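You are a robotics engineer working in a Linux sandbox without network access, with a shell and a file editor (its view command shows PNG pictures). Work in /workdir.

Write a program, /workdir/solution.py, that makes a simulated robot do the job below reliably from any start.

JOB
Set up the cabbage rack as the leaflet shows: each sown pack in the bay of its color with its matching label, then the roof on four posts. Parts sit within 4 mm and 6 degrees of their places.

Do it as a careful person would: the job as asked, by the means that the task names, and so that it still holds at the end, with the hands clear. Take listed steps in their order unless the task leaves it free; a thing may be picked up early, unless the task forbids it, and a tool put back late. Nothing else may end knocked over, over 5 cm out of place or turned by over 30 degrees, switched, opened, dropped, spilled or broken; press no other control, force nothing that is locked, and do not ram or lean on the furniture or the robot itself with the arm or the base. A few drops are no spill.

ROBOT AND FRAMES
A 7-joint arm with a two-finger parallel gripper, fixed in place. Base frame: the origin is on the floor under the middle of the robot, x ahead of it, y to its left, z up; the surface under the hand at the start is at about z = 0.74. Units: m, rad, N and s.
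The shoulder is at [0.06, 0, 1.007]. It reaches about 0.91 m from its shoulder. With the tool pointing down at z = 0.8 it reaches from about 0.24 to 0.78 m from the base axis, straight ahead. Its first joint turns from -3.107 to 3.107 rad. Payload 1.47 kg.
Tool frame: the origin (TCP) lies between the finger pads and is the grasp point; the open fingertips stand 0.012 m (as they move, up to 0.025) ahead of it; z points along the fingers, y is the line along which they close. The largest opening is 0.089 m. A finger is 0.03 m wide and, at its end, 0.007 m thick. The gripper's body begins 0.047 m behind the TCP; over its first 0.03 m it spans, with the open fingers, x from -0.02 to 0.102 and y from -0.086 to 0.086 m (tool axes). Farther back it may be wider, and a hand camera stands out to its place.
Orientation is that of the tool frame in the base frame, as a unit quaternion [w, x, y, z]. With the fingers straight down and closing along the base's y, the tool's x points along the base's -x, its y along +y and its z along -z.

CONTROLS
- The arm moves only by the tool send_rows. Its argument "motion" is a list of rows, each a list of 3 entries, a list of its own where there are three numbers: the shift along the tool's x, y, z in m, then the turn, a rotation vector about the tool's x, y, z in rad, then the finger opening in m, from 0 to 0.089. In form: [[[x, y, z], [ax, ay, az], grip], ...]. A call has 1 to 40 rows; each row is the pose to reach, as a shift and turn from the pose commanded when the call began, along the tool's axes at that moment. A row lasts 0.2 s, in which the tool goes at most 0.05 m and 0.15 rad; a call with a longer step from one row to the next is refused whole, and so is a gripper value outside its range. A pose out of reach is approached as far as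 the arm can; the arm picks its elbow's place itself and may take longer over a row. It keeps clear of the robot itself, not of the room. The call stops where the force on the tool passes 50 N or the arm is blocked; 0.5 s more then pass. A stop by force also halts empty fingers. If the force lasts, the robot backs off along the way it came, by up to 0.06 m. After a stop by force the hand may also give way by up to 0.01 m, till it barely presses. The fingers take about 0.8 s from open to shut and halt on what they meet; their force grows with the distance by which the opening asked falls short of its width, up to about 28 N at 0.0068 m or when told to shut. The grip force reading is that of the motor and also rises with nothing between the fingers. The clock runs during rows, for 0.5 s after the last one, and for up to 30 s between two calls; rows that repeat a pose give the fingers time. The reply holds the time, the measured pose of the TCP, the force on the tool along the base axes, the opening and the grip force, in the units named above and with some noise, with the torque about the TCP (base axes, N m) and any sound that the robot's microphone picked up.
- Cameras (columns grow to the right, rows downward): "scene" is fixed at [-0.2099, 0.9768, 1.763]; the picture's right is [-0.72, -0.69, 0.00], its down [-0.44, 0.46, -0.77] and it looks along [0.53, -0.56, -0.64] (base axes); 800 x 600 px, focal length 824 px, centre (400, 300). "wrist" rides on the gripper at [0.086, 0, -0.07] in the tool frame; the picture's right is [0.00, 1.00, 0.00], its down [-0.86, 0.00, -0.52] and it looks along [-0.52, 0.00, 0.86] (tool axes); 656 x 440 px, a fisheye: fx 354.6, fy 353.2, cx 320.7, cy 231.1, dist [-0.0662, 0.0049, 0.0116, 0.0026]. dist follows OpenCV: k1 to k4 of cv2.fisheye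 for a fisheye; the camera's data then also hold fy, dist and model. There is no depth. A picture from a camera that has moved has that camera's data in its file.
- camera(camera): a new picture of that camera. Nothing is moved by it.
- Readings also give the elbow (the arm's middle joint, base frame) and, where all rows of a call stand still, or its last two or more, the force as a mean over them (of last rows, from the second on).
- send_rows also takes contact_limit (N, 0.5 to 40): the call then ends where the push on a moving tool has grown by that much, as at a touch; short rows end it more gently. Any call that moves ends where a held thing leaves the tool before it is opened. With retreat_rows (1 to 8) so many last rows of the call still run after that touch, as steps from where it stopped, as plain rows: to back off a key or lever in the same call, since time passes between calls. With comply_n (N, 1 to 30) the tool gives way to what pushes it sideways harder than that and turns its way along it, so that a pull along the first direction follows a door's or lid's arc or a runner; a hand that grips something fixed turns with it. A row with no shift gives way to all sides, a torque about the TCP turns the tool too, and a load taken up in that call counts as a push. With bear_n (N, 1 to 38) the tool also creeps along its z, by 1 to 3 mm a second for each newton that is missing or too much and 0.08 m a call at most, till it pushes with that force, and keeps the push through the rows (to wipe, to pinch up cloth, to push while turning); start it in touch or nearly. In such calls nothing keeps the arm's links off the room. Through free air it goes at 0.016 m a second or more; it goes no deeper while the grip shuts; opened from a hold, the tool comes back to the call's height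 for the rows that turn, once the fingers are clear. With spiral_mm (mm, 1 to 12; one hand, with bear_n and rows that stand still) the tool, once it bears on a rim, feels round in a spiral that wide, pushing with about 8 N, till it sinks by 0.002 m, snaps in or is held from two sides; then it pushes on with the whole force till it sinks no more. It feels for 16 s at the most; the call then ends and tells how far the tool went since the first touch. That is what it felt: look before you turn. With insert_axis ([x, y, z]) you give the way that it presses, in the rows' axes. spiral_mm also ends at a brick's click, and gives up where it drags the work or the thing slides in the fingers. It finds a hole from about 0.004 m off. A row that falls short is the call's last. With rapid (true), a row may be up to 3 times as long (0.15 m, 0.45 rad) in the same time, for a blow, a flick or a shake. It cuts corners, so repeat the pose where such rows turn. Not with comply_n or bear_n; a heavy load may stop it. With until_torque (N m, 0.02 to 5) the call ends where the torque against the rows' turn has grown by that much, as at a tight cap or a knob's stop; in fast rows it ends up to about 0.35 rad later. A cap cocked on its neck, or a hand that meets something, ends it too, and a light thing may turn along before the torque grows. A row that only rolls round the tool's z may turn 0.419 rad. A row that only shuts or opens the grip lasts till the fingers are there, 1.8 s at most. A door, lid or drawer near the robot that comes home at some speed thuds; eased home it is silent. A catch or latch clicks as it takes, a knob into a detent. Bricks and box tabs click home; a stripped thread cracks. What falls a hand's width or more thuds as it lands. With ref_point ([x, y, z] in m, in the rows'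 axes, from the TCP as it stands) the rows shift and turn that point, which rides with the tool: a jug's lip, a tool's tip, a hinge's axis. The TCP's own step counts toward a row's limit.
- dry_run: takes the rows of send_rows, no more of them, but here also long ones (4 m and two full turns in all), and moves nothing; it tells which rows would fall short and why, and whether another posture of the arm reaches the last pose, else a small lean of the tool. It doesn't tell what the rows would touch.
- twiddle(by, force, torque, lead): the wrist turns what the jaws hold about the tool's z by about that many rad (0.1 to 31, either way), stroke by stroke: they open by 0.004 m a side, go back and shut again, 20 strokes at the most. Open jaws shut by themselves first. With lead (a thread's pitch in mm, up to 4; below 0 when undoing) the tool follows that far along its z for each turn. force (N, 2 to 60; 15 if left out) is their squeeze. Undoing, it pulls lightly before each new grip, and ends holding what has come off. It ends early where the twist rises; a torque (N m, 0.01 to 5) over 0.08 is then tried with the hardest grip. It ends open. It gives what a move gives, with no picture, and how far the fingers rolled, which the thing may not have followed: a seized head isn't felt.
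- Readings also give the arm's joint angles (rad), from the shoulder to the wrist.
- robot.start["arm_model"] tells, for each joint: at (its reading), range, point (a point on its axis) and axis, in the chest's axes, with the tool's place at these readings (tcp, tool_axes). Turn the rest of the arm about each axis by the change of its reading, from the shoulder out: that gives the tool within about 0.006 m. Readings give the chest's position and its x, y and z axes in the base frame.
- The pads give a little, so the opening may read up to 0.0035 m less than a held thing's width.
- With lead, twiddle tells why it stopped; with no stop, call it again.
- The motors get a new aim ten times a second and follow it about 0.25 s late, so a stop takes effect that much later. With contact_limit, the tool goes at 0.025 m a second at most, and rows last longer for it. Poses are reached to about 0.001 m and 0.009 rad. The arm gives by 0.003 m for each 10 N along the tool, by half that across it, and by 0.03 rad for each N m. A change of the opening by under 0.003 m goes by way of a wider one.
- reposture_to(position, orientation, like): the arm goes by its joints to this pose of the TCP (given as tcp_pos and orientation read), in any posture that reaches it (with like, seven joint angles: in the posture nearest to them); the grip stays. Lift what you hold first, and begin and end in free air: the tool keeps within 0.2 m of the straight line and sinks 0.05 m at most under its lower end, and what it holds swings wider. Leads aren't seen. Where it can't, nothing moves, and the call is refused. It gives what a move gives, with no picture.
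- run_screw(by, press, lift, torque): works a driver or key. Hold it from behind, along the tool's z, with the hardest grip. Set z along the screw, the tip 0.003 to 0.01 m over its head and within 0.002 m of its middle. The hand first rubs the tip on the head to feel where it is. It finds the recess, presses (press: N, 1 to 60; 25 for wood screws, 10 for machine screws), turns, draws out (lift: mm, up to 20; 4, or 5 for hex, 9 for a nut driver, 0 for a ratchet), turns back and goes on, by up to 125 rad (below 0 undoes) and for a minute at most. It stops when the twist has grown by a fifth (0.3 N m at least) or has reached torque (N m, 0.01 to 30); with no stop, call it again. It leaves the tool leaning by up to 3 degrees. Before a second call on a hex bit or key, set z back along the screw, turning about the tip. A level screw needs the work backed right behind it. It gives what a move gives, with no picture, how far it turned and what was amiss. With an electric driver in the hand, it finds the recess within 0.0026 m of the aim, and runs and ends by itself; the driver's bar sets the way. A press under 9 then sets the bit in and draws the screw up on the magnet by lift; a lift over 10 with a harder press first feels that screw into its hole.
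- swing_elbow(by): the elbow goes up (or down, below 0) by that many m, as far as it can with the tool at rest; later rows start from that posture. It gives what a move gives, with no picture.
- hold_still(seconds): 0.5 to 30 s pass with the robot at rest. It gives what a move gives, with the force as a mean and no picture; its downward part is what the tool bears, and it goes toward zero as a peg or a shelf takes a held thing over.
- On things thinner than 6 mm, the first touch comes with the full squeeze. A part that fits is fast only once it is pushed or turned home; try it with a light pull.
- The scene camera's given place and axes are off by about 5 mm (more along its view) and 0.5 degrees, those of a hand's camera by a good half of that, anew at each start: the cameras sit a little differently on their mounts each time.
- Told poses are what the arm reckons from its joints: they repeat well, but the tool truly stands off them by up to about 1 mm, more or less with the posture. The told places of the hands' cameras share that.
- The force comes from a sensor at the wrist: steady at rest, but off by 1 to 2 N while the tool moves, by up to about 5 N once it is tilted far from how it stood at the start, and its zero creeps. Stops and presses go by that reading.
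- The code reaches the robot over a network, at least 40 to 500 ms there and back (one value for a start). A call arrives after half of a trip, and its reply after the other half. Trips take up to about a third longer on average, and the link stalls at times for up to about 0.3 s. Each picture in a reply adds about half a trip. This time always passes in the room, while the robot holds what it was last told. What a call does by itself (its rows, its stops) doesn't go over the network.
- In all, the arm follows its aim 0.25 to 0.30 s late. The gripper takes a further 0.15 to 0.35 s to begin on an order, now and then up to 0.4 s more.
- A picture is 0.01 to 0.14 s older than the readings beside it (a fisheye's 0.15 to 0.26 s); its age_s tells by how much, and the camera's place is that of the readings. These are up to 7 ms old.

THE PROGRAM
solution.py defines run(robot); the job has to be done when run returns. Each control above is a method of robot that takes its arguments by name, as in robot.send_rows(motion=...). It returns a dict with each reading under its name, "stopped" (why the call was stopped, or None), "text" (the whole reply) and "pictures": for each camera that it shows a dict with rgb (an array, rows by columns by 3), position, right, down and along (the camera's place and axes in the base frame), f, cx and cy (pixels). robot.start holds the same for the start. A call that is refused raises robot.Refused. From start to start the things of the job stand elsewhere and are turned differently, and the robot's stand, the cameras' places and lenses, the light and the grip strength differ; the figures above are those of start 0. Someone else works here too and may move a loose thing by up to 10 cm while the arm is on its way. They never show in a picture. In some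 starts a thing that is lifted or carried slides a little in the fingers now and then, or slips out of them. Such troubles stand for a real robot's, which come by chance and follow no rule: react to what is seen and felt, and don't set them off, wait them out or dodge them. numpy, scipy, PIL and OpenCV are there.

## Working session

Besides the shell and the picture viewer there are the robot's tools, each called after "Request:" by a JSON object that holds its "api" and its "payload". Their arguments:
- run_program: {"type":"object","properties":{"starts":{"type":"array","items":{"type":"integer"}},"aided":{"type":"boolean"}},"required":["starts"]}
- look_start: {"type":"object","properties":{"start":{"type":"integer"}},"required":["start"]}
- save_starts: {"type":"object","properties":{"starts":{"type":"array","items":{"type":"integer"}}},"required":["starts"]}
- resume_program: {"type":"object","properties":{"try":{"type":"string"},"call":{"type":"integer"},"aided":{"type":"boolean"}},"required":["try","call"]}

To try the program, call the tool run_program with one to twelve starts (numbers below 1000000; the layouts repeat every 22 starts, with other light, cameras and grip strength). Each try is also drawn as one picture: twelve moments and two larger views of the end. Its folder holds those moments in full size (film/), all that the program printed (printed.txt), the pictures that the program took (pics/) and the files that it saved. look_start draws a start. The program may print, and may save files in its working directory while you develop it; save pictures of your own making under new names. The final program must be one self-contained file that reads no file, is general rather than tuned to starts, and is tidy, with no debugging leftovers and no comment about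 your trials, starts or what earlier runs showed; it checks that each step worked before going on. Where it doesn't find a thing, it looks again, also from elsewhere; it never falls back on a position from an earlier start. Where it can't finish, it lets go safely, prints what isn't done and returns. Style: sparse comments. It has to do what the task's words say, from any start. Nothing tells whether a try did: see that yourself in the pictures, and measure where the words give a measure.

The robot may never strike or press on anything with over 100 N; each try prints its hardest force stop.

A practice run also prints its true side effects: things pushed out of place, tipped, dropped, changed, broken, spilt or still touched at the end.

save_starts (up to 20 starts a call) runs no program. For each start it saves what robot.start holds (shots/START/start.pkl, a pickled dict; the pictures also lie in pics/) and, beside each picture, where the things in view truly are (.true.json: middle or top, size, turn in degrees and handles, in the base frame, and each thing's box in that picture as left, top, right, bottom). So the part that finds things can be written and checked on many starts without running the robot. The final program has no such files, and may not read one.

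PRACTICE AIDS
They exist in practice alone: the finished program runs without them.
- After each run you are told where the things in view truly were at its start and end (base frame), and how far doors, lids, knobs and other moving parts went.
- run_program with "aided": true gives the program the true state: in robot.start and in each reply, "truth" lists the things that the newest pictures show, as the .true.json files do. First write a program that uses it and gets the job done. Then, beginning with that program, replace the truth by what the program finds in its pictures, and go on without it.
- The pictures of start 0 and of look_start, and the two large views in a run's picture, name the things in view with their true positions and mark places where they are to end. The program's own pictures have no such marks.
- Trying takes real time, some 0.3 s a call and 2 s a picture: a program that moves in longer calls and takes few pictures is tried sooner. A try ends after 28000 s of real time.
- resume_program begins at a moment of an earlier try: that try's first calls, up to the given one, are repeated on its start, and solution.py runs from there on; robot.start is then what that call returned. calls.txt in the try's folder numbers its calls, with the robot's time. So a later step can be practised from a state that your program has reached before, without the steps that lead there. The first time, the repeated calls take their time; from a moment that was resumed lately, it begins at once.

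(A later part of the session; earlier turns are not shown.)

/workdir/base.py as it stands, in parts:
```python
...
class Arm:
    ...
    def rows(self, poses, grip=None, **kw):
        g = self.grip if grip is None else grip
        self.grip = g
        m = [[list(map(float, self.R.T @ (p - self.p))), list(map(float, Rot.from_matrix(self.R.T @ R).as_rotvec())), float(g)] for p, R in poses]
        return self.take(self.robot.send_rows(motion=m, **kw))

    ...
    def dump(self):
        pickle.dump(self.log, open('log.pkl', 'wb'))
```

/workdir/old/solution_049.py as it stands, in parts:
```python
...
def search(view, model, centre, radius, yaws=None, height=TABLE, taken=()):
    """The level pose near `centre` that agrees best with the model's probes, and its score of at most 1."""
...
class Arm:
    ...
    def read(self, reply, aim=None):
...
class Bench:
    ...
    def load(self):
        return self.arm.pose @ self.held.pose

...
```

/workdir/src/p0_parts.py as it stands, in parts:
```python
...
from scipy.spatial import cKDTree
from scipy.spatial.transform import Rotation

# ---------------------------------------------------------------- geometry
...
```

View /workdir/start0/pics/000_scene.png

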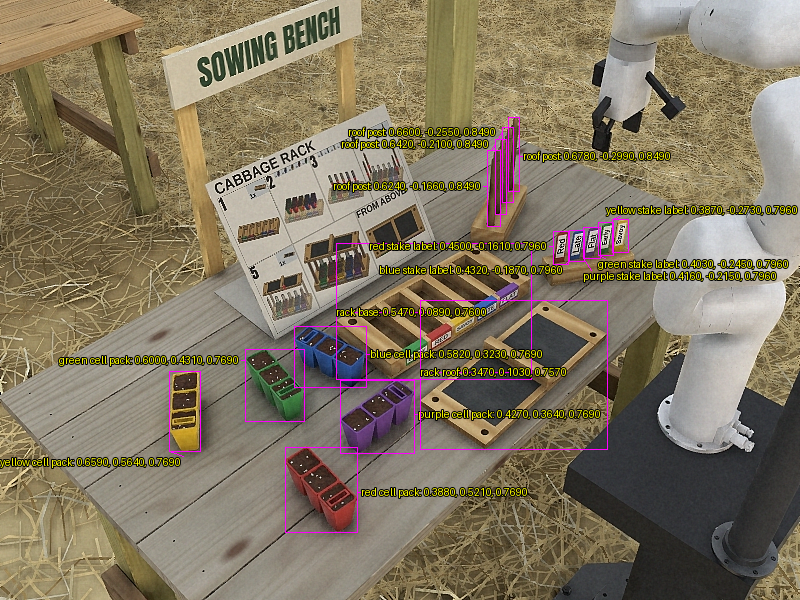

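View /workdir/runs/049_start203/film.png

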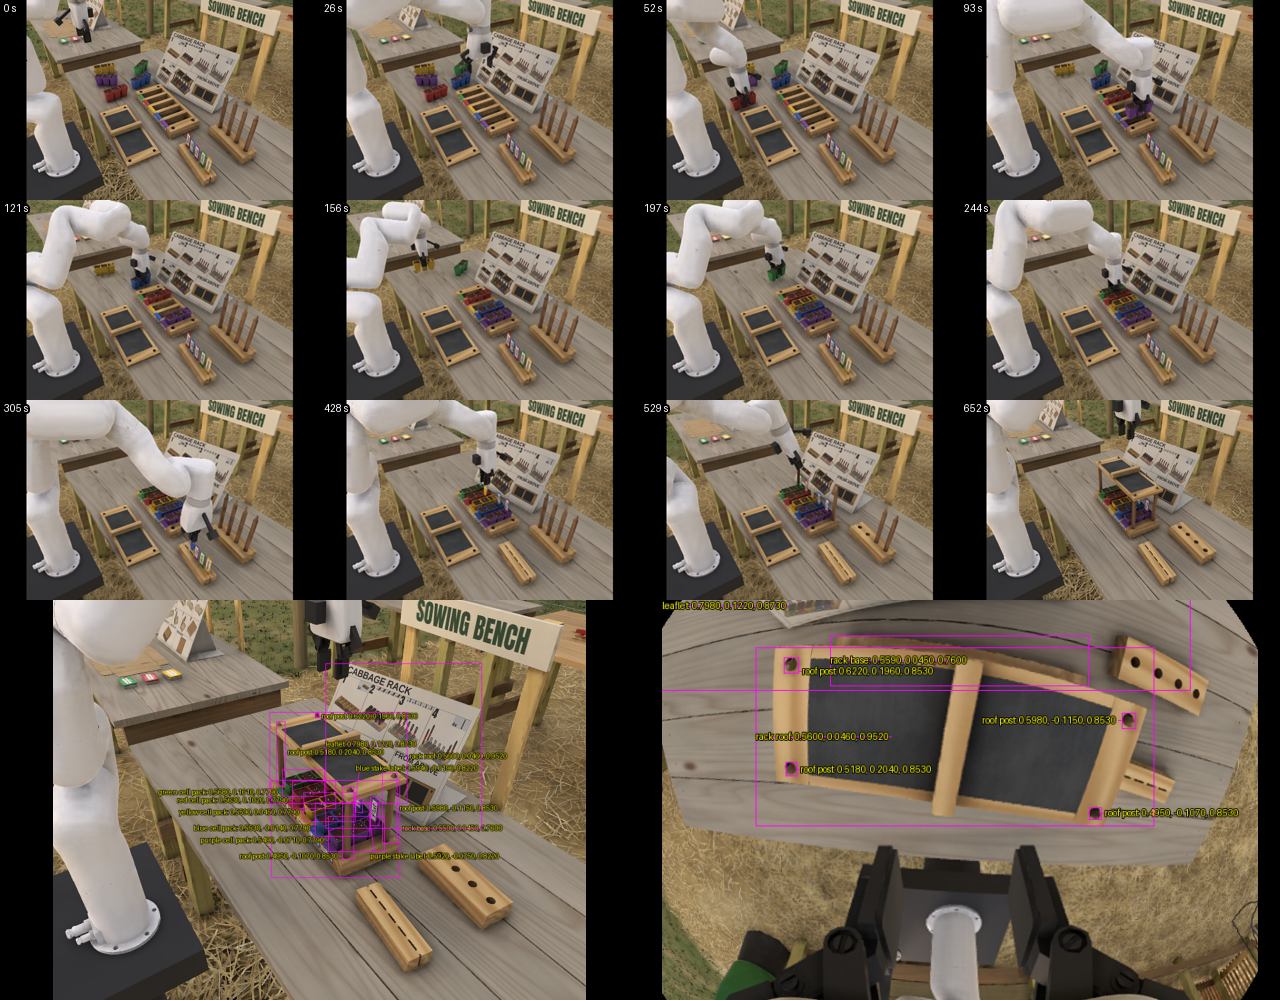

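```bash
cd /workdir && python tend.py 034 035 040 042 047 048 2>&1 | tail -n +2; sed -n 165,260p src/p3_job.py
```

```text
pack x y yaw | label in pack x y | label in rack x y | tilt
green 52 mean [-0.1  0.4  0.1 -0.2 -0.1 -0.3  0.3  0.4] sd [1.  1.1 0.6 1.1 0.7 2.  1.3 1.1] max pack 2.9 inpack 2.9 inrack 3.7, >3.5: 4 >4: 0
red 52 mean [-0.   0.3  0.1  0.  -0.1 -0.   0.2  0.5] sd [1.1 1.  0.7 0.7 0.9 1.4 1.3 0.8] max pack 2.7 inpack 2.4 inrack 3.7, >3.5: 1 >4: 0
yellow 52 mean [-0.2  0.6  0.2 -0.2 -0.2 -0.6  0.4  0.8] sd [0.9 1.  0.5 0.8 0.9 1.4 1.5 0.9] max pack 3.0 inpack 2.3 inrack 3.9, >3.5: 1 >4: 0
blue 52 mean [ 0.7  0.6 -0.   0.1 -0.3  0.8  0.3  0.5] sd [0.9 1.2 0.5 1.1 0.8 1.4 1.3 1.3] max pack 3.6 inpack 4.2 inrack 4.0, >3.5: 3 >4: 0
purple 52 mean [ 0.1  0.6  0.1 -0.1 -0.  -0.2  0.5  0.5] sd [1.1 1.2 0.4 1.  0.8 1.6 1.4 0.9] max pack 3.2 inpack 2.3 inrack 4.2, >3.5: 2 >4: 2
(array([0., 1., 2., 3., 7., 8.]), array([180,  25,  52,   1,   1,   1]))
035_start121 green [ 0.8 -0.   0.   2.7  1.   3.5  1.   7. ]
040_start142 green [-1.5  0.6  1.  -1.3  0.  -3.5  0.6  0. ]
040_start146 green [-1.5 -0.4  0.  -2.1  0.3 -3.6 -0.1  0. ]
040_start147 green [-0.7  1.5  1.  -1.4  0.6 -2.9  2.1  0. ]
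047_start192 red [-2.   1.   0.  -1.2  0.8 -3.2  1.9  0. ]
034_start103 yellow [ 2.1  2.2  0.  -0.7 -0.8  1.3  1.4  0. ]
040_start142 yellow [-1.7  1.   0.  -2.   0.  -3.7  1.   0. ]
034_start113 blue [ 2.1  2.9  0.   0.5 -0.2  2.6  2.7  0. ]
042_start164 blue [ 0.5  2.2  1.  -3.7 -2.  -4.   0.2  8. ]
042_start165 blue [ 1.2 -1.9  0.   0.8 -1.1  2.  -3.   0. ]
034_start104 purple [-1.  -1.   1.  -1.5 -0.1 -3.2 -1.2  0. ]
034_start113 purple [1.2 2.9 0.  0.5 0.8 1.7 3.7 0. ]
042_start155 purple [-2.4  2.1  0.  -1.2  0.1 -3.6  2.2  0. ]
047_start191 purple [1.4 0.6 0.  0.6 0.7 2.  1.3 3. ]

    def measure(self, name, view):
        """Updates a thing's pose from a picture, also if it has been moved; tells whether it was seen."""
        model, known = self.model(name), self.at[name]
        near, _ = search(view, model, known.p, 0.03, known.yaw + np.arange(-12, 13, 3) * DEG)
        fits = [fit([view], model, start) for start in (known, near)]
        scores = [(quality, agreement(view, model, pose)) for pose, quality in fits]
        best = int(sum(scores[1]) > sum(scores[0]) + 0.03)
        pose, (quality, score) = fits[best][0], scores[best]
        note('   measure', name, best, quality, score, (pose.p - known.p) * 1000, wrap(pose.yaw - known.yaw) / DEG, off_truth(name, pose))  # DEV
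        least = 0.72 if name in PACKS else 0.25 if self.held and self.held.name == 'roof' else 0.55
        if not proven(name, quality, score, least) or pose.distance(known) > 0.006:
            pose, score = self.spot(name, view, known.p, 0.16)
            note('   searched', name, score, (pose.p - known.p) * 1000)  # DEV
            if score < 1:
                return False
        if name == 'rack':
            # The packs have play in their bays, so the rack's own edges decide.
            own, quality = fit([view], self.model(name, laden=False), pose, reach=0.004)
            note('   own edges', quality, (own.p - pose.p) * 1000, off_truth(name, own))  # DEV
            pose = own if quality > 0.6 else pose
        self.place(name, pose)
        return True

    def glance(self, view, but=None):
        """Measures anew all that stands loose and is well in sight."""
        for name in STANDING:
            if name in self.at and name != but and name not in self.on and name not in self.fallen:
                top = self.at[name](outline(*np.array(SIZES[kind(name)][:2]) / 2, SIZES[kind(name)][2], 0.02))
                if view.sees(top).all() and np.linalg.norm(top - view.camera.p, axis=1).max() < 0.45:
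                    self.measure(name, view)

    def sweeps(self):
        middle = azimuth(self.at['rack'].p if 'rack' in self.at else self.arm.pose.p)
        return [(middle + side * DEG, 0.42) for side in (0, 38, -34, 20, -20, 60, -55, 85, -80) if abs(middle + side * DEG) < 1.7]

    def look_out(self, heading, out):
        """A picture from high up, and the place on the bench that it is aimed at."""
        self.travel(Pose(SHOULDER + out * heading_vector(heading) + 0.1 * UP, tool(heading, 40 * DEG)))
        return self.without_load(self.look()), SHOULDER + (out + 0.13) * heading_vector(heading)

    def survey(self, names):
        """Sweeps the bench from above till the named things are found; gives the picture that shows each best."""
        found = {name: (0.0, None, None) for name in names}
        sweeps, followed = self.sweeps(), set()
        for count in range(len(sweeps) + len(names)):
            doubtful = [name for name in names if found[name][0] < (1.65 if count < 5 else 1)]
            hints = [name for name in doubtful if name not in followed and count >= 3]
            if hints:
                followed.add(hints[0])
                heading, out = azimuth(found[hints[0]][1].p), np.clip(radius(found[hints[0]][1].p) - 0.15, 0.42, 0.66)
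            elif doubtful and sweeps:
                heading, out = sweeps.pop(0)
            else:
                break
            view, centre = self.look_out(heading, out)
            for name in names:
                pose, score = self.spot(name, view, centre, 0.42)
                if score > found[name][0]:
                    found[name] = score, pose, view
                    if score > 1:
                        self.place(name, pose)
            note('survey', heading / DEG, out, *['%s %.2f' % (n[:3], f[0]) for n, f in found.items()])  # DEV
        missing = [name for name in names if found[name][0] < 1]
        if missing:
            raise Setback('not found: ' + ', '.join(missing))
        return {name: found[name][2] for name in names}

    def locate(self, name, height=0.26):
        """Looks at a thing from close by; if it is not there, from higher up and then all over the bench."""
        for rise in (0, 0.14, None):
            if rise is None:
                self.survey([name])
            view = self.look_at(self.at[name].p + 0.04 * UP, height + (rise or 0))
            if self.measure(name, view):
                return view
        raise Setback(name + ' not found')

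    def for_finding(self, name, view, decoys=()):
        """The view, told of all else that is known to be in it."""
        tags = self.at['rack'](lattice(span(-0.145, 0.145, 0.005), (-0.078, -0.07, -0.062), (0.028, 0.036, 0.044)))
        things = [(points, (0, 0)) for points in (tags, *decoys)]
        for other, pose in self.at.items():
            alike = np.array([colour_of(other) == colour_of(name) or {other, name} <= set(POSTS), kind(other) == kind(name)])
            if other != name:
                things.append((pose(SHAPES[kind(other)]), 0.5 * ~alike * (other != 'leaflet')))
        view.expect(things)
        return view

    def on_ground(self, points):
        """Whether points lie over the part of the bench that things stood on at first."""
        return all(cv2.pointPolygonTest(self.ground, tuple(map(float, point[:2])), False) >= 0 for point in points)

    def tag(self, bay):
        return self.at['rack'](lattice((bay - 2) * BAY_PITCH + span(-0.018, 0.018, 0.006), -0.068, RACK_SIZE[2]))
```

```bash
cd /workdir && sed -n 1,75p runs/048_start192/notes.txt | cut -c1-200; sed -n 260,348p src/p3_job.py
```

```text
0 0s STEP get_to_know
3 9s survey 20.5 0.42 rac 1.87 roo 1.83 pos 1.77 lab 0.39 gre 1.82 red 1.86 yel 0.32 blu 1.85 pur 1.77
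5 14s survey 58.5 0.42 rac 1.87 roo 1.83 pos 1.77 lab 0.39 gre 1.85 red 1.86 yel 1.73 blu 1.85 pur 1.87
7 21s survey -13.5 0.42 rac 1.87 roo 1.83 pos 1.85 lab 0.65 gre 1.85 red 1.86 yel 1.73 blu 1.85 pur 1.87
9 25s survey -15.9 0.42 rac 1.87 roo 1.83 pos 1.85 lab 1.67 gre 1.85 red 1.86 yel 1.73 blu 1.85 pur 1.87
11 31s    measure rack 0 0.909 0.991 [0.0545 -0.0012 0.0001] -0.0477 T[0.2 3.9 0.0 y0.1 t0]
11 31s    own edges 0.909 [0.0025 0.0001 0.0001] T[0.2 3.9 0.0 y0.1 t0]
19 50s calibrated [1.49 -0.727 -0.361 -0.715 5.54 0.489] 0.884 T[1.2 0.2 0.0 y0.1 t0]
19 50s    colours (0, 1, 2, 3, 4) [1 1 1 1 1]
19 50s STEP pick ['red pack', 'purple pack', 'blue pack', 'green pack', 'yellow pack']
19 50s    plan red pack 0 0.004 [-0 -0 56.8] [-10.5 0 0] 0.042 False
22 56s    measure red pack 0 0.862 0.95 [0.393 -0.828 0.0002] 0.0178 T[1.0 -0.5 0.0 y-0.4 t0]
22 56s    measure purple pack 0 0.973 0.931 [-0.384 -0.983 0.0002] -0.732 T[1.4 0.2 0.0 y-0.1 t0]
25 60s    measure red pack 0 0.841 0.857 [-0.928 -0.123 0.0002] 0.215 T[0.1 -0.6 0.0 y-0.2 t0]
26 63s    gripped red pack 0.0416 [-0.1 -0.2 0.6] [-0.528 -0.113 0.3]
27 65s STEP carry
29 68s    held red pack 0.984 0.777 [-0.0558 0.644 0.66] [0.175 0.352 0.0029] T[0.9 -0.5 0.8 y0.1 t0]
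29 68s    held red pack 0.984 0.819 [-0.426 0.491 0.548] [0.284 0.756 0.002] T[0.6 -0.3 0.6 y0.1 t0]
29 68s    measure rack 0 0.883 0.939 [-0.263 -0.0663 0.0007] 0.00344 T[0.9 0.1 0.0 y0.1 t0]
29 68s    own edges 0.883 [-0.0003 0.0002 0.0007] T[0.9 0.1 0.0 y0.1 t0]
34 78s    lowered [1.02 0.279 0.445] [-0.1 0 0.6] 0.0416
37 82s    seated red pack 0.862 [0.396 0.126 0.286] 0.211 True T[0.9 -0.3 0.3 y0.1 t0]
37 82s STEP pick ['purple pack', 'blue pack', 'green pack', 'yellow pack']
37 82s    plan purple pack 0 0.004 [0 0 56.8] [116 0 -0] 0.042 False
40 89s    measure purple pack 0 0.874 0.988 [0.0559 0.123 0] 0.00403 T[1.5 0.4 0.0 y-0.1 t0]
43 93s    measure purple pack 0 0.782 0.988 [0.268 -0.49 0.0004] 0.202 T[1.7 -0.1 0.0 y0.1 t0]
44 96s    gripped purple pack 0.0412 [-0.2 0.2 0.6] [0.543 -0.0605 0.0998]
45 98s STEP carry
47 104s    held purple pack 1 0.958 [0.399 2.25 0.111] [-0.108 -0.126 0.0636] T[0.9 -0.6 0.9 y0.2 t1]
47 104s    measure rack 0 0.78 0.955 [-0.309 -0.0912 0.0003] -0.0384 T[0.6 0.0 0.0 y0.1 t0]
47 104s    own edges 0.779 [0.0523 -0.0286 0] T[0.6 -0.0 0.0 y0.0 t0]
53 116s    lowered [0.723 0.847 0.41] [0 0.3 1] 0.0412
56 120s    seated purple pack 0.954 [-0.59 1.09 0.598] 0.268 True T[1.8 -0.4 0.6 y-0.3 t0]
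56 120s STEP pick ['blue pack', 'green pack', 'yellow pack']
56 120s    plan blue pack 0 0.004 [-0 0 56.8] [2.63 -0 0] 0.042 False
59 125s    measure blue pack 0 0.954 0.95 [-0.886 -2.32 0.0001] -0.141 T[1.7 -1.0 0.0 y-0.5 t0]
62 129s    measure blue pack 0 0.929 0.872 [-0.708 0.421 0.0002] 0.0501 T[1.0 -0.6 0.0 y-0.5 t0]
63 132s    gripped blue pack 0.0416 [-0.3 0.4 0.7] [-0.596 0.423 0.4]
64 134s STEP carry
66 138s    held blue pack 0.969 0.894 [0.245 0.445 0.549] [0.16 0.171 -0.207] T[1.5 -0.5 0.6 y0.1 t1]
66 138s    measure rack 0 0.74 0.936 [-0.028 0.0392 -0.0004] 0.0249 T[0.6 0.0 0.0 y0.1 t0]
66 138s    own edges 0.828 [-0.036 0.0072 -0.0002] T[0.6 0.0 0.0 y0.1 t0]
71 148s    lowered [0.398 0.38 0.65] [-0.4 0.4 0.4] 0.0416
74 152s    seated blue pack 0.931 [-0.862 -0.181 0.472] 0.267 True T[1.4 -0.1 0.5 y0.1 t0]
74 152s STEP pick ['green pack', 'yellow pack']
74 152s    plan green pack 0 0.004 [-0 -3.25 60.3] [-14 16 0] 0.042 False
77 159s    measure green pack 0 0.964 0.984 [-1.51 -1.68 -0.0001] 0.0652 T[0.6 -0.4 -0.0 y0.1 t0]
77 159s    measure yellow pack 0 0.969 0.908 [-1.31 -2.32 -0.0001] 0.0731 T[0.8 -0.8 -0.0 y-0.2 t0]
80 163s    measure green pack 0 0.952 0.991 [-0.236 -0.205 0] -0.0139 T[0.3 -0.6 -0.0 y0.1 t0]
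81 166s    gripped green pack 0.0416 [-0.4 0.1 0.3] [0.182 0.205 1.21]
82 168s STEP carry
84 171s    held green pack 1 0.992 [0.279 0.336 0.227] [0.262 0.264 0.213] T[1.1 -0.0 0.1 y0.1 t0]
84 171s    measure rack 0 0.755 0.899 [0.58 -0.0884 -0.0001] 0.0941 T[1.1 -0.1 0.0 y0.2 t0]
84 171s    own edges 0.905 [-0.0491 0.0594 -0.0001] T[1.1 0.0 0.0 y0.1 t0]
89 182s    lowered [0.789 0.369 0.12] [-0.5 0.1 0.8] 0.0416
92 186s    seated green pack 0.964 [0.0782 -0.281 0.34] 0.0922 True T[1.5 -0.1 0.3 y0.1 t0]
92 186s STEP pick ['yellow pack']
92 186s    plan yellow pack 0 0.004 [-0 -55.3 60.3] [12.8 52 0] 0.042 False
95 192s    measure yellow pack 0 0.879 0.971 [1.57 0.221 0.0002] 0.0435 T[2.3 -0.6 0.0 y-0.1 t0]
98 196s    measure yellow pack 0 0.638 0.985 [0.355 0.29 0.0006] 0.0574 T[2.7 -0.3 0.0 y-0.1 t0]
99 198s    gripped yellow pack 0.042 [-0.1 0.5 1] [0.0935 -0.0373 0.539]
100 200s STEP carry
102 206s    held yellow pack 0.89 0.966 [0.0073 -0.646 0.87] [0.0221 -0.0308 0.407] T[1.6 0.1 0.4 y-0.3 t0]
102 206s    measure rack 0 0.633 0.905 [0.27 0.221 0.0009] -0.0294 T[1.4 0.2 0.0 y0.1 t0]
102 206s    own edges 0.769 [0.0672 -0.196 0.0008] T[1.4 0.0 0.0 y0.0 t0]
108 217s    lowered [1.18 0.167 1.18] [0 0.1 1] 0.042
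111 221s    seated yellow pack 0.954 [-0.595 -0.885 1.27] 0.281 True T[1.5 -0.4 1.3 y0.4 t0]
111 221s STEP prepare label
113 227s    reposture [0.534 0.099 -0.096 1.4 0.005 1.6 -0.007]
115 231s    measure label block 0 0.75 0.704 [-0.46 0.629 -0] -0.0506 
115 231s    colours (3, 0, 4, 1, 2) [0.242 0.196 0.172 0.29 0.314]
115 231s STEP pick ['red label', 'blue label', 'purple label', 'green label', 'yellow label']
115 231s    plan red label 0 0.004 [0 0 75] [-87.3 -0 -0] 0.002 False
118 237s    measure label block 0 1 0.782 [-0.306 3.98 0.0001] 0.0181 
121 244s    gripped red label 0.002 [-0.5 0.4 0.9] [-0.186 0.509 0.2]

    def hunt(self, name, guesses):
        """The pose of a part that has got away, and whether it has fallen; looks near where it was last, then all over."""
        hint, height = np.r_[self.lost[name](centre_of(name))[:2], TABLE], 0.36 if name in POSTS + ['roof'] else 0.27
        self.arm.set_grip(OPEN)
        decoys, seat, best = [], guesses[0], (0.2, None)

        def find(views, centre, within):
            views, relief = [self.for_finding(name, view, decoys) for view in views], relief_of(self.obstacles(), self.ground)
            pose, likeness = find_anyhow(name, views, centre, within, relief, [self.lost[name], *guesses])
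            note('   hunted' if len(views) > 1 else '   hunt', name, likeness, pose(centre_of(name)), pose.R[2], off_truth(name, pose))  # DEV
            return pose, likeness

        for sweep in [None] + self.sweeps()[:7]:
            view, centre = self.look_out(*sweep) if sweep else (self.look_at(hint, height + 0.08), hint)
            within = 0.36 if sweep else 0.25
            if name in STANDING:
                pose, score = self.spot(name, view, centre, within)
                if score > 1:
                    return pose, False
            pose, likeness = find([view], centre, within)
            if likeness > 0.22:
                centre, guesses = np.r_[pose(centre_of(name))[:2], min(pose(centre_of(name))[2], TABLE + 0.05)], [pose, *guesses]
                aside = 0.09 * heading_vector(azimuth(centre) + np.pi / 2)
                views = [self.look_at(centre + k * aside, height, back, azimuth(centre)) for k, back in ((-1, -0.03), (0, 0.11), (1, -0.03))]
                for view in views:
                    self.glance(view)
                pose, likeness = find(views, centre, 0.12)
                if likeness > (0.18 if pose.distance(seat) < 0.004 else 0.35):
                    return pose, True
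                best = max(best, (likeness, pose), key=lambda found: found[0])
                decoys.append(guesses.pop(0)(SHAPES[kind(name)]))
        if best[1] is None:
            raise Setback('the %s is not to be found' % name)
        return best[1], True

    def get_to_know(self):
        """Finds everything, and the hand camera's true place on its mount."""
        arm = self.arm
        self.grey = bench_grey(self.robot.start['pictures']['wrist']['rgb'])
        first = View(self.robot.start['pictures']['wrist'], self.grey, self.fix, arm.pose, arm.gap)
        pose, score = self.spot('rack', first, arm.pose.p, 0.5)
        arm.move(within_reach(Pose([*arm.pose.p[:2], 1.1], arm.aim.R)))
        if score < 1:
            self.survey(['rack'])
        else:
            self.at['rack'] = pose
        views = self.survey(STANDING)
        rack = self.at['rack']
        view = self.look_at(rack([0, 0.04, 0.04]), 0.4)
        if not self.measure('rack', view):
            view = self.locate('rack', 0.4)
        self.at['leaflet'] = find_leaflet(view, self.at['rack'])
        self.calibrate(view)
        for name in STANDING[1:]:
            views[name].correct(self.fix)
            pose, score = self.spot(name, views[name], self.at[name].p, 0.04)
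            if score > 1:
                self.place(name, pose)
        self.ground = cv2.convexHull(np.vstack([self.at[name](SHAPES[kind(name)])[:, :2] for name in STANDING]).astype(np.float32))

    def calibrate(self, overview):
        rack, model, views = self.at['rack'], self.model('rack'), [overview]
        back = rack.yaw + np.pi / 2
        for heading, lean, height in ((90, 0, 0.25), (0, 0, 0.17), (-90, 0, 0.25), (0, 30, 0.17)):
            self.travel(within_reach(Pose(rack([0, -0.03, height]), tool(back + heading * DEG, lean * DEG)), 0.03))
            views.append(self.look())
        fixes = {reach: np.zeros(6) for reach in (0.008, 0.012, 0.018)}
        fits = [(*fit(views, model, rack, reach=reach, fix=fix), fix) for reach, fix in fixes.items()]
        pose, quality, fix = max(fits, key=lambda found: found[1])
        for view in views:
            view.correct(fix)
        note('calibrated', fix * 1000, quality, off_truth('rack', pose))  # DEV
        if quality < 0.55:
            raise Setback('the pictures of the rack do not agree')
        self.fix, self.at['rack'] = fix, pose
        self.bays = match_colours([overview, views[-1]], [self.tag(bay) for bay in range(5)], PACKS)


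def match_colours(views, places, names):
    """Which of the places, each a set of points, shows the colour of which part."""
    shares = np.nan_to_num([[[view.share(colour_of(name), points) for points in places] for name in names] for view in views]).max(axis=0)
    rows = range(len(names))
    order = max(itertools.permutations(rows), key=lambda order: shares[rows, order].sum())
    note('   colours', order, shares[rows, order])  # DEV
    if shares[rows, order].min() < 0.06:
        raise Setback('the colours could not be told')
    return dict(zip(names, order))
```

```bash
cd /workdir; cat > terr.py <<'P'
import sys,glob,pickle,re,numpy as np
np.set_printoptions(precision=2,suppress=True,linewidth=170)
C=('green','red','yellow','blue','purple'); rows=[]; lrows=[]
def nums(s): return np.array([float(x) for x in s.split()])
def T(l): m=re.search(r'T\[(\S+) (\S+) (\S+) y(\S+) t(\d+)',l); return np.array(m.groups(),float) if m else None
def br(l): return [nums(x) for x in re.findall(r'(?<!T)\[([^\]]*)\]',l)]
for d in sorted(sum((glob.glob('runs/%s_start*'%r) for r in sys.argv[1:]),[])):
    if 'set up' not in open(d+'/printed.txt').read(): continue
    start,L=pickle.load(open(d+'/log.pkl','rb')); N=open(d+'/notes.txt').read().splitlines()
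    tr=[];last={}
    for _,_,r in L:
        t=r.get('truth')
        if t:
            for x in (t if isinstance(t,list) else t['things']): last[x['name']]=x
        tr.append(dict(last))
    def Rm(b): y=np.radians(b['yaw']); return np.array([[np.cos(y),-np.sin(y)],[np.sin(y),np.cos(y)]])
    def rel(a,b): return (np.array(a['centre'])-b['centre'])[:2]@Rm(b)*1000
    held=rack=low=lowc=pk=None
    for l in N:
        n=int(l.split()[0])
        if 'STEP carry' in l: held=rack=low=pk=None
        if re.search(r'held \w+ (pack|label)',l): held=T(l)
        if 'own edges' in l: rack=T(l)
        if 'lowered' in l: low=br(l)[0]; lowc=n
        m=re.search(r'seated (\w+) (pack|label)',l)
        if m and low is None and m.group(2)=='pack': pk=(br(l)[0],T(l))
        if m and low is not None and held is not None and rack is not None and T(l) is not None and abs(low[2])<4:
            c=m.group(1);k=C.index(c);t=tr[n-1];R=Rm(t['rack base'])
            after=(np.array(L[lowc][2]['tcp_pos'])-L[lowc-1][2]['tcp_pos'])[:2]*1000@R
            if m.group(2)=='pack':
                p=t[c+' cell pack']; off=rel(p,t['rack base'])-(58*(k-2),0); fin=rel(tr[-1][c+' cell pack'],tr[-1]['rack base'])-(58*(k-2),0)
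                rows.append([k,*off,*(held[:2]@R),*(rack[:2]@R),*(low[:2]@R),*after,*br(l)[0][:2],*fin,held[3],rack[3],(p['yaw']-t['rack base']['yaw']+180)%360-180])
            elif pk is not None and pk[1] is not None and 'LEAN' not in ''.join(N):
                lb=t[c+' stake label']; p=t[c+' cell pack']
                lrows.append([k,*(rel(lb,t['rack base'])-(58*(k-2),43.2)),*(rel(lb,p)-(0,43.2)),*(rel(p,t['rack base'])-(58*(k-2),0)),*(held[:2]@R),*(pk[1][:2]@R),*pk[0][:2],*(low[:2]@R),*after,lb['tilt']])
            low=None
A=np.array(rows);B=np.array(lrows);pickle.dump((A,B),open('tmp/terr.pkl','wb'))
def show(M,names):
    for j,nm in enumerate(names):
        v=M[:,1+2*j:3+2*j]; print('%-10s mean'%nm,v.mean(0),'sd',v.std(0),'corr with first',np.array([np.corrcoef(v[:,a],M[:,1+a])[0,1] for a in (0,1)]))
print(len(A));show(A,['true off','held err','rack err','lowered','after','seen off','final'])
print('yaw sd',A[:,15:].std(0))
print(len(B));show(B,['in rack','in pack','pack off','held err','pack err','pack seen','lowered','after'])
P
python terr.py 034 035 040 042 047 048
```

```text
256
true off   mean [0.02 0.39] sd [0.64 0.93] corr with first [1. 1.]
held err   mean [ 0.07 -0.03] sd [0.87 0.99] corr with first [-0.15 -0.17]
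rack err   mean [0.12 0.2 ] sd [0.81 0.97] corr with first [0.04 0.23]
lowered    mean [-0.14  0.68] sd [0.39 0.51] corr with first [0.4  0.07]
after      mean [ 0.11 -0.35] sd [0.32 0.47] corr with first [0.19 0.39]
seen off   mean [-0.02  0.42] sd [0.54 0.66] corr with first [0.72 0.61]
final      mean [0.08 0.51] sd [1.06 1.08] corr with first [0.24 0.62]
yaw sd [0.31 0.29 0.36]
0
Traceback (most recent call last):
  File "/workdir/terr.py", line 43, in <module>
    print(len(B));show(B,['in rack','in pack','pack off','held err','pack err','pack seen','lowered','after'])
                  ~~~~^^^^^^^^^^^^^^^^^^^^^^^^^^^^^^^^^^^^^^^^^^^^^^^^^^^^^^^^^^^^^^^^^^^^^^^^^^^^^^^^^^^^^^^^
  File "/workdir/terr.py", line 40, in show
    v=M[:,1+2*j:3+2*j]; print('%-10s mean'%nm,v.mean(0),'sd',v.std(0),'corr with first',np.array([np.corrcoef(v[:,a],M[:,1+a])[0,1] for a in (0,1)]))
      ~^^^^^^^^^^^^^^^
IndexError: too many indices for array: array is 1-dimensional, but 2 were indexed
```

```bash
cd /workdir && cat > tmove.py <<'P'
import sys,glob,pickle,re,numpy as np,collections
np.set_printoptions(precision=1,suppress=True,linewidth=170)
C=('green','red','yellow','blue','purple'); ev=collections.defaultdict(list)
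for d in sorted(sum((glob.glob('runs/%s_start*'%r) for r in sys.argv[1:]),[])):
    if 'set up' not in open(d+'/printed.txt').read(): continue
    start,L=pickle.load(open(d+'/log.pkl','rb')); N=open(d+'/notes.txt').read().splitlines()
    what={};cur=None
    for l in N:
        n=int(l.split()[0]); m=re.search(r'gripped (\w+ \w+|roof)',l)
        if m: cur=m.group(1)
        if 'lowered' in l: what[n]=cur
    prev={};since=collections.defaultdict(list)
    for i,(_,_,r) in enumerate(L,1):
        if i in what:
            for c in C: since[c].append(what[i])
        t=r.get('truth')
        if not t: continue
        t={x['name']:x for x in (t if isinstance(t,list) else t['things'])}
        for k,c in enumerate(C):
            p=t.get(c+' cell pack'); b=t.get('rack base')
            if p and b and abs(p['centre'][2]-.779)<.0015:
                y=np.radians(b['yaw']); R=np.array([[np.cos(y),-np.sin(y)],[np.sin(y),np.cos(y)]])
                v=np.r_[np.array(p['centre'][:2])@R*1000,np.array(b['centre'][:2])@R*1000]
                if c in prev and since[c]:
                    w=since[c][-1]; dv=v-prev[c]
                    if w and abs(dv).max()<8:
                        kind=w.split()[-1] if 'roof' not in w else 'roof'
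                        rel=abs(C.index(w.split()[0])-k) if kind in('pack','label') else 0
                        ev[kind,min(rel,2)].append([*dv,np.sign(C.index(w.split()[0])-k) if kind in('pack','label') else 0])
                prev[c]=v; since[c]=[]
for k,a in sorted(ev.items()):
    a=np.array(a); print(k,len(a),'rms pack',np.sqrt((a[:,:2]**2).mean(0)).round(2).tolist(),'rack',np.sqrt((a[:,2:4]**2).mean(0)).round(2).tolist(),'mean toward',(a[:,0]*a[:,4]).mean().round(2),'mean',a[:,:2].mean(0).round(2).tolist(), 'n>1.4',(abs(a[:,:2])>1.4).sum(0))
P
python tmove.py 034 035 040 042; sed -n 75,100p runs/048_start192/notes.txt | cut -c1-170
```

```text
('label', 0) 220 rms pack [0.22, 0.24] rack [0.0, 0.0] mean toward 0.0 mean [0.0, 0.03] n>1.4 [0 0]
('label', 1) 351 rms pack [0.0, 0.0] rack [0.0, 0.0] mean toward 0.0 mean [0.0, 0.0] n>1.4 [0 0]
('label', 2) 529 rms pack [0.0, 0.0] rack [0.0, 0.0] mean toward 0.0 mean [0.0, 0.0] n>1.4 [0 0]
('pack', 0) 1 rms pack [0.91, 1.08] rack [0.0, 0.0] mean toward 0.0 mean [-0.91, 1.08] n>1.4 [0 0]
('pack', 1) 234 rms pack [0.0, 0.0] rack [0.0, 0.0] mean toward 0.0 mean [0.0, 0.0] n>1.4 [0 0]
('pack', 2) 337 rms pack [0.0, 0.0] rack [0.0, 0.0] mean toward 0.0 mean [0.0, 0.0] n>1.4 [0 0]
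('post', 0) 860 rms pack [0.07, 0.03] rack [0.03, 0.13] mean toward 0.0 mean [-0.0, 0.0] n>1.4 [0 0]
('roof', 0) 205 rms pack [0.05, 0.05] rack [0.0, 0.0] mean toward 0.0 mean [-0.0, 0.0] n>1.4 [0 0]
121 244s    gripped red label 0.002 [-0.5 0.4 0.9] [-0.186 0.509 0.2]
122 246s STEP carry
124 251s    held label 1.5 T[0.3 1.8 -0.5 y-0.0 t0]
124 251s    measure rack 0 0.72 0.938 [-0.975 0.617 0.0001] 0.125 T[0.5 0.6 0.0 y0.2 t0]
124 251s    own edges 0.591 [0.0683 -0.472 0] T[0.5 0.2 0.0 y0.0 t0]
124 251s    seated red pack 0.888 [-0.805 0.113 0.0689] 1.39 True T[0.4 0.4 0.1 y0.6 t0]
129 261s    lowered [0.443 -0.601 0.0137] [-0.8 0.4 1.2] 0.002
129 261s LEAN IT red label
134 271s    seated red label 0.667 [1.33 0.189 -0.0796] 0.165 True T[1.8 -0.3 -0.2 y0.5 t2]!tilt0
134 271s STEP pick ['blue label', 'purple label', 'green label', 'yellow label']
134 271s    plan blue label 0 0.004 [-0 0 75] [-87.3 0 -0] 0.002 False
136 276s    measure label block 0 0.945 0.842 [0.359 -0.385 0.0001] -0.185 
139 282s    gripped blue label 0.002 [-0.4 0.6 1.4] [-0.373 0.553 -0.2]
140 285s STEP carry
142 288s    held label 0.5 T[-0.3 1.1 0.0 y0.1 t0]
142 288s    measure rack 0 0.496 0.819 [-0.231 -0.821 0.001] 0.0748 T[0.2 -0.2 0.0 y0.2 t0]
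142 288s    searched rack 0.52 [-0.227 -0.824 -0.0027]
144 294s    measure rack 0 0.763 0.888 [0.959 -0.567 0.0002] 0.039 T[1.4 0.1 0.0 y0.2 t0]
144 294s    own edges 0.905 [-0.0339 -0.11 0] T[1.4 -0.0 0.0 y0.2 t0]
144 294s STEP carry
146 300s    held label 1 T[0.1 1.1 -0.3 y0.3 t0]
146 300s    measure rack 0 0.508 0.814 [-1.17 -0.16 0.0007] 0.0827 T[0.2 -0.2 0.0 y0.3 t0]
146 300s    own edges 0.716 [0.132 0.497 0.0001] T[0.3 0.3 0.0 y0.2 t0]
146 300s    seated blue pack 0.921 [-0.0722 -0.578 0.402] 0.976 True T[0.9 0.4 0.4 y0.2 t0]
152 312s    lowered [0.0854 0.664 -0.488] [-0.4 0.6 1.5] 0.002
152 312s LEAN IT blue label
```

```bash
cd /workdir && cat > tser.py <<'P'
import sys,glob,pickle,re,numpy as np,collections
C=('green','red','yellow','blue','purple')
for d in sys.argv[1:]:
    d='runs/'+d
    start,L=pickle.load(open(d+'/log.pkl','rb')); N=open(d+'/notes.txt').read().splitlines()
    print(d,[(l.split()[0],l.split()[3]) for l in N if re.search('seated \w+ pack',l)][:10])
    for k,c in enumerate(C):
        prev=None;out=[]
        for i,(_,_,r) in enumerate(L,1):
            t=r.get('truth')
            if not t: continue
            t={x['name']:x for x in (t if isinstance(t,list) else t['things'])}
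            p=t.get(c+' cell pack')
            if p and abs(p['centre'][2]-.779)<.0025:
                v=(*p['centre'],p['yaw'],p['tilt'])
                if v!=prev: out.append('%d:%s'%(i,v))
                prev=v
        print(' ',c,*out)
P
python tser.py 034_start103 034_start113 042_start155 040_start142 2>&1 | grep -v Warn | cut -c1-420
```

```text
  print(d,[(l.split()[0],l.split()[3]) for l in N if re.search('seated \w+ pack',l)][:10])
runs/034_start103 [('34', 'red'), ('53', 'purple'), ('71', 'green'), ('90', 'yellow'), ('127', 'blue'), ('142', 'red'), ('160', 'blue'), ('180', 'purple'), ('198', 'green'), ('217', 'yellow')]
  green 68:(0.357, 0.485, 0.779, -46.0, 0) 69:(0.357, 0.484, 0.779, -46.0, 0) 203:(0.357, 0.483, 0.779, -46.0, 0)
  red 31:(0.399, 0.443, 0.78, -46.0, 1) 32:(0.399, 0.443, 0.779, -46.0, 0) 88:(0.398, 0.444, 0.779, -45.0, 0) 146:(0.397, 0.445, 0.779, -46.0, 1) 147:(0.397, 0.445, 0.779, -46.0, 0)
  yellow 87:(0.439, 0.402, 0.779, -46.0, 0) 125:(0.437, 0.403, 0.78, -46.0, 3) 126:(0.44, 0.401, 0.779, -46.0, 0)
  blue 125:(0.479, 0.361, 0.779, -46.0, 0) 164:(0.479, 0.36, 0.779, -46.0, 0)
  purple 50:(0.519, 0.318, 0.779, -46.0, 0) 125:(0.52, 0.317, 0.779, -46.0, 2) 126:(0.519, 0.318, 0.779, -46.0, 0) 184:(0.519, 0.317, 0.779, -46.0, 0)
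runs/034_start113 [('35', 'red'), ('53', 'blue'), ('71', 'purple'), ('89', 'green'), ('126', 'yellow'), ('137', 'red'), ('155', 'blue'), ('172', 'purple'), ('190', 'green'), ('208', 'yellow')]
  green 86:(0.611, 0.238, 0.779, -88.0, 0) 195:(0.612, 0.237, 0.779, -89.0, 0)
  red 32:(0.614, 0.179, 0.779, -88.0, 0) 33:(0.615, 0.179, 0.779, -88.0, 0) 124:(0.614, 0.18, 0.779, -88.0, 0) 141:(0.615, 0.181, 0.779, -88.0, 0) 142:(0.615, 0.18, 0.779, -88.0, 0)
  yellow 123:(0.617, 0.122, 0.779, -87.0, 0) 212:(0.617, 0.121, 0.779, -88.0, 0)
  blue 50:(0.619, 0.064, 0.779, -88.0, 0) 69:(0.619, 0.065, 0.779, -88.0, 0) 124:(0.619, 0.063, 0.779, -88.0, 0) 158:(0.62, 0.063, 0.779, -88.0, 0) 159:(0.62, 0.062, 0.779, -88.0, 0)
  purple 68:(0.622, 0.006, 0.779, -87.0, 0) 176:(0.622, 0.006, 0.779, -88.0, 0) 177:(0.622, 0.005, 0.779, -88.0, 0)
runs/042_start155 [('37', 'red'), ('55', 'purple'), ('74', 'blue'), ('150', 'green'), ('185', 'yellow'), ('196', 'red'), ('214', 'blue'), ('232', 'purple'), ('250', 'green'), ('270', 'yellow')]
  green 147:(0.605, 0.295, 0.779, -84.0, 0) 255:(0.605, 0.296, 0.779, -84.0, 0) 372:(0.606, 0.296, 0.779, -85.0, 0)
  red 34:(0.61, 0.237, 0.779, -85.0, 0) 35:(0.61, 0.236, 0.779, -85.0, 0) 148:(0.61, 0.235, 0.779, -85.0, 0) 183:(0.61, 0.237, 0.779, -84.0, 0) 200:(0.611, 0.237, 0.779, -84.0, 0)
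  yellow 182:(0.616, 0.179, 0.779, -85.0, 0) 183:(0.615, 0.179, 0.779, -85.0, 0) 274:(0.616, 0.18, 0.779, -84.0, 0)
  blue 71:(0.621, 0.121, 0.779, -85.0, 0) 183:(0.621, 0.12, 0.779, -85.0, 0) 218:(0.622, 0.12, 0.779, -85.0, 0)
  purple 52:(0.628, 0.064, 0.779, -84.0, 0) 72:(0.628, 0.063, 0.779, -85.0, 1) 73:(0.628, 0.063, 0.779, -85.0, 0) 237:(0.628, 0.065, 0.779, -84.0, 0) 372:(0.628, 0.066, 0.779, -85.0, 0)
runs/040_start142 [('36', 'red'), ('55', 'purple'), ('74', 'blue'), ('110', 'yellow'), ('146', 'green'), ('182', 'red'), ('202', 'blue'), ('219', 'purple'), ('237', 'green'), ('255', 'yellow')]
  green 143:(0.338, 0.567, 0.779, -58.0, 0) 144:(0.338, 0.566, 0.779, -58.0, 0) 242:(0.338, 0.568, 0.779, -58.0, 0)
  red 33:(0.367, 0.517, 0.779, -59.0, 0) 34:(0.368, 0.516, 0.779, -59.0, 0) 108:(0.368, 0.516, 0.78, -59.0, 3) 109:(0.368, 0.515, 0.779, -59.0, 0) 186:(0.369, 0.515, 0.779, -59.0, 0) 316:(0.368, 0.516, 0.779, -59.0, 0)
  yellow 107:(0.399, 0.469, 0.779, -59.0, 0) 108:(0.398, 0.468, 0.779, -59.0, 0) 260:(0.398, 0.469, 0.779, -58.0, 1) 261:(0.398, 0.469, 0.779, -59.0, 0)
  blue 71:(0.429, 0.418, 0.779, -59.0, 0) 108:(0.429, 0.419, 0.779, -59.0, 0) 109:(0.429, 0.418, 0.779, -59.0, 0) 206:(0.429, 0.419, 0.779, -59.0, 0)
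  purple 52:(0.458, 0.368, 0.779, -59.0, 1) 53:(0.458, 0.368, 0.779, -59.0, 0) 73:(0.458, 0.367, 0.779, -59.0, 0) 223:(0.459, 0.368, 0.779, -59.0, 0) 224:(0.458, 0.369, 0.779, -59.0, 0) 225:(0.458, 0.369, 0.779, -58.0, 0)
```

```bash
cd /workdir && python - <<'P'
s=open('terr.py').read()
s=s.replace("if re.search(r'held \\w+ (pack|label)',l): held=T(l)","if re.search(r'held (\\w+ pack|label -?\\d)',l): held=T(l); end=float(l.split()[4]) if 'label' in l else 0\n        if 'by edges' in l or 'shown' in l: held=None")
s=s.replace("*after,lb['tilt']])","*after,*(rack[:2]@R),end,lb['tilt'],np.sign(Rotation.from_quat(np.roll(L[lowc-1][2]['orientation'],-1)).as_matrix()[:2,0]@R[:,0])])").replace("import sys","from scipy.spatial.transform import Rotation\nimport sys",1)
s=s.replace("'lowered','after'])\n","'lowered','after','rack err'])\n") if s.endswith("'lowered','after'])\n") else s
open('terr.py','w').write(s)
P
python terr.py 034 035 040 042 | tail -11; python - <<'P'
import pickle,numpy as np
np.set_printoptions(precision=2,suppress=True,linewidth=170)
A,B=pickle.load(open('/workdir/tmp/terr.pkl','rb'))
sg=B[:,-1];end=B[:,-3]
print('sign',np.unique(sg,return_counts=True))
for nm,j in (('in rack',1),('in pack',3),('held err',7),('pack err',9),('pack seen',11),('lowered',13),('rack err',17)):
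    v=B[:,j]*sg; print('%-9s along tool x: mean %.2f sd %.2f corr end %.2f corr inrack %.2f'%(nm,v.mean(),v.std(),np.corrcoef(v,end)[0,1],np.corrcoef(v,B[:,1]*sg)[0,1]))
print('end',end.mean(),end.std(), np.polyfit(end,B[:,1]*sg,1))
for j in (1,2):
    w=sg if j==1 else 1
    Xm=np.c_[np.ones(len(B)),end,B[:,10+j]*w,B[:,12+j]*w]; y=B[:,j]*w; c=np.linalg.lstsq(Xm,y,rcond=None)[0]; print(j,c,y.std(),(y-Xm@c).std())
for k in range(5): m=B[:,0]==k; print(k,m.sum(),(B[m,1]*sg[m]).mean().round(2),(B[m,1]*sg[m]).std().round(2),end[m].mean().round(2),B[m,2].mean().round(2),B[m,2].std().round(2))
P
grep -n "def label_end" -A16 src/p1z_skin.py src/p1_vision.py
```

```text
yaw sd [0.33 0.31 0.39]
158
in rack    mean [0.32 0.38] sd [1.8  1.39] corr with first [1. 1.]
in pack    mean [ 0.12 -0.13] sd [0.94 0.76] corr with first [0.79 0.6 ]
pack off   mean [0.25 0.52] sd [1.02 1.12] corr with first [0.81 0.84]
held err   mean [-0.94  0.06] sd [2.12 0.4 ] corr with first [-0.72 -0.01]
pack err   mean [-0.54 -0.11] sd [0.97 0.87] corr with first [0.05 0.46]
pack seen  mean [-0.28  0.51] sd [0.99 0.81] corr with first [0.29 0.56]
lowered    mean [-0.18  0.27] sd [0.39 0.39] corr with first [-0.1   0.13]
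after      mean [ 0.01 -0.02] sd [0.24 0.16] corr with first [0.3  0.07]
rack err   mean [-0.02 -0.44] sd [0.84 0.94] corr with first [0.   0.53]
sign (array([-1.,  1.]), array([ 18, 140]))
in rack   along tool x: mean 0.05 sd 1.83 corr end 0.75 corr inrack 1.00
in pack   along tool x: mean 0.02 sd 0.95 corr end 0.66 corr inrack 0.79
held err  along tool x: mean -0.87 sd 2.15 corr end -0.87 corr inrack -0.76
pack err  along tool x: mean -0.81 sd 0.76 corr end -0.05 corr inrack -0.03
pack seen along tool x: mean -0.45 sd 0.93 corr end -0.11 corr inrack 0.26
lowered   along tool x: mean -0.12 sd 0.42 corr end -0.18 corr inrack -0.16
rack err  along tool x: mean -0.16 sd 0.83 corr end 0.09 corr inrack 0.00
end 0.1550632911392405 1.6677335286479404 [ 0.82 -0.08]
1 [0.25 0.87 0.7  0.18] 1.8302300778083629 1.02984824062442
2 [-0.36 -0.01  1.03  0.79] 1.3943695987713067 1.1117938340517954
0 38 -0.85 2.01 -1.13 0.18 1.2
1 32 0.66 1.12 1.66 0.15 1.47
2 15 -1.22 1.48 -0.77 0.08 1.33
3 37 1.08 1.38 0.7 0.55 1.42
4 36 -0.07 1.87 0.0 0.77 1.41
src/p1z_skin.py:209:def label_end(view, name, pose, grip):
src/p1z_skin.py-210-    """How far beyond its expected end a label reaches that is seen edge on and held at the point `grip`."""
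src/p1z_skin.py-211-    eye, normal = view.camera.p, pose.R[:, 1]
src/p1z_skin.py-212-    outward = unit(np.cross(pose.p - eye, normal))
src/p1z_skin.py-213-    outward *= np.sign((pose.p - grip) @ outward)
src/p1z_skin.py-214-    end = max(pose(np.vstack(facets_of('label'))), key=lambda corner: unit(corner - eye) @ outward)
src/p1z_skin.py-215-    ticks = span(-0.025, 0.025, 0.0005)
src/p1z_skin.py-216-    uv = view.project(end + ticks[:, None, None] * outward + span(-0.006, 0.006, 0.0005)[:, None] * normal)
src/p1z_skin.py-217-    shown, clear = sample(view.material(colour_of(name)), uv), sample(view.clear, uv).min(axis=1)
src/p1z_skin.py-218-    return ticks[np.argmax(np.cumsum((shown[:, 6:-6].max(axis=1) - 0.3) * (1 - shown[:, [0, -1]].max(axis=1)) * clear))]
src/p1z_skin.py-219-
src/p1z_skin.py-220-
```

```bash
cd /workdir && python - <<'P'
import pickle,numpy as np
np.set_printoptions(precision=2,suppress=True,linewidth=170)
A,B=pickle.load(open('/workdir/tmp/terr.pkl','rb'))
sg=B[:,-1];end=B[:,-3]
held=B[:,7:9];perr=B[:,9:11];seen=B[:,11:13];rerr=B[:,17:19];low=B[:,13:15]
print('held err x vs end',np.polyfit(end,held[:,0]*sg,1),'range',end.min(),end.max())
for g in (0,.8,1,1.15,1.3):
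  for k in (0,.5):
    sh=np.clip(-k*seen,-1,1); h=held+np.c_[g*np.clip(end,-3.5,3.5)*sg,0*sg]
    miss=perr+sh-h+low; nom=seen+rerr+sh-h+low
    print(g,k,'vs slot',(miss*np.c_[sg,0*sg+1]).mean(0),miss.std(0),abs(miss).max(0),'vs rack',nom.mean(0),nom.std(0),np.hypot(*nom.T).max().round(1))
P
sed -n 196,208p src/p1z_skin.py
```

```text
held err x vs end [-1.12 -0.7 ] range -3.5 3.0
0 0 vs slot [-0.06  0.1 ] [2.   0.93] [7.49 2.04] vs rack [0.45 0.29] [2.12 1.3 ] 7.8
0 0.5 vs slot [ 0.15 -0.15] [2.04 0.99] [7.22 2.64] vs rack [0.58 0.04] [2.02 1.08] 7.6
0.8 0 vs slot [-0.18  0.1 ] [1.07 0.93] [5.89 2.04] vs rack [0.09 0.29] [1.32 1.3 ] 6.3
0.8 0.5 vs slot [ 0.03 -0.15] [1.12 0.99] [5.62 2.64] vs rack [0.22 0.04] [1.11 1.08] 6.1
1 0 vs slot [-0.21  0.1 ] [0.98 0.93] [5.49 2.04] vs rack [0.   0.29] [1.25 1.3 ] 5.9
1 0.5 vs slot [-0.   -0.15] [1.02 0.99] [5.22 2.64] vs rack [0.13 0.04] [1.03 1.08] 5.7
1.15 0 vs slot [-0.24  0.1 ] [0.98 0.93] [5.19 2.04] vs rack [-0.07  0.29] [1.25 1.3 ] 5.6
1.15 0.5 vs slot [-0.03 -0.15] [1.01 0.99] [4.92 2.64] vs rack [0.06 0.04] [1.03 1.08] 5.4
1.3 0 vs slot [-0.26  0.1 ] [1.03 0.93] [4.89 2.04] vs rack [-0.13  0.29] [1.3 1.3] 5.4
1.3 0.5 vs slot [-0.05 -0.15] [1.06 0.99] [4.62 2.64] vs rack [-0.    0.04] [1.08 1.08] 5.1
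    p0, R0 = skin.start(pose)
    scale = 0.004 * skin.judge(views, p0, R0)[1, 0]

    def merit(p, R):
        strays = np.c_[(p - p0) @ axes, Rotation.from_matrix(R @ R0[0].T).as_rotvec() @ axes] / (spread + 1e-3 * spread.max())
        return skin.judge(views, p, R)[0] - scale * (strays ** 2).sum(axis=1)

    p, R, _ = climb(merit, *skin.start(*6 * [pose]), 1.5 * spread, 8, axes)
    p, R, _ = climb(merit, p[:2], R[:2], 0.4 * spread, 14, axes)
    pose = skin.pose(p[0], R[0])
    return pose, skin.likeness(views, pose)
```

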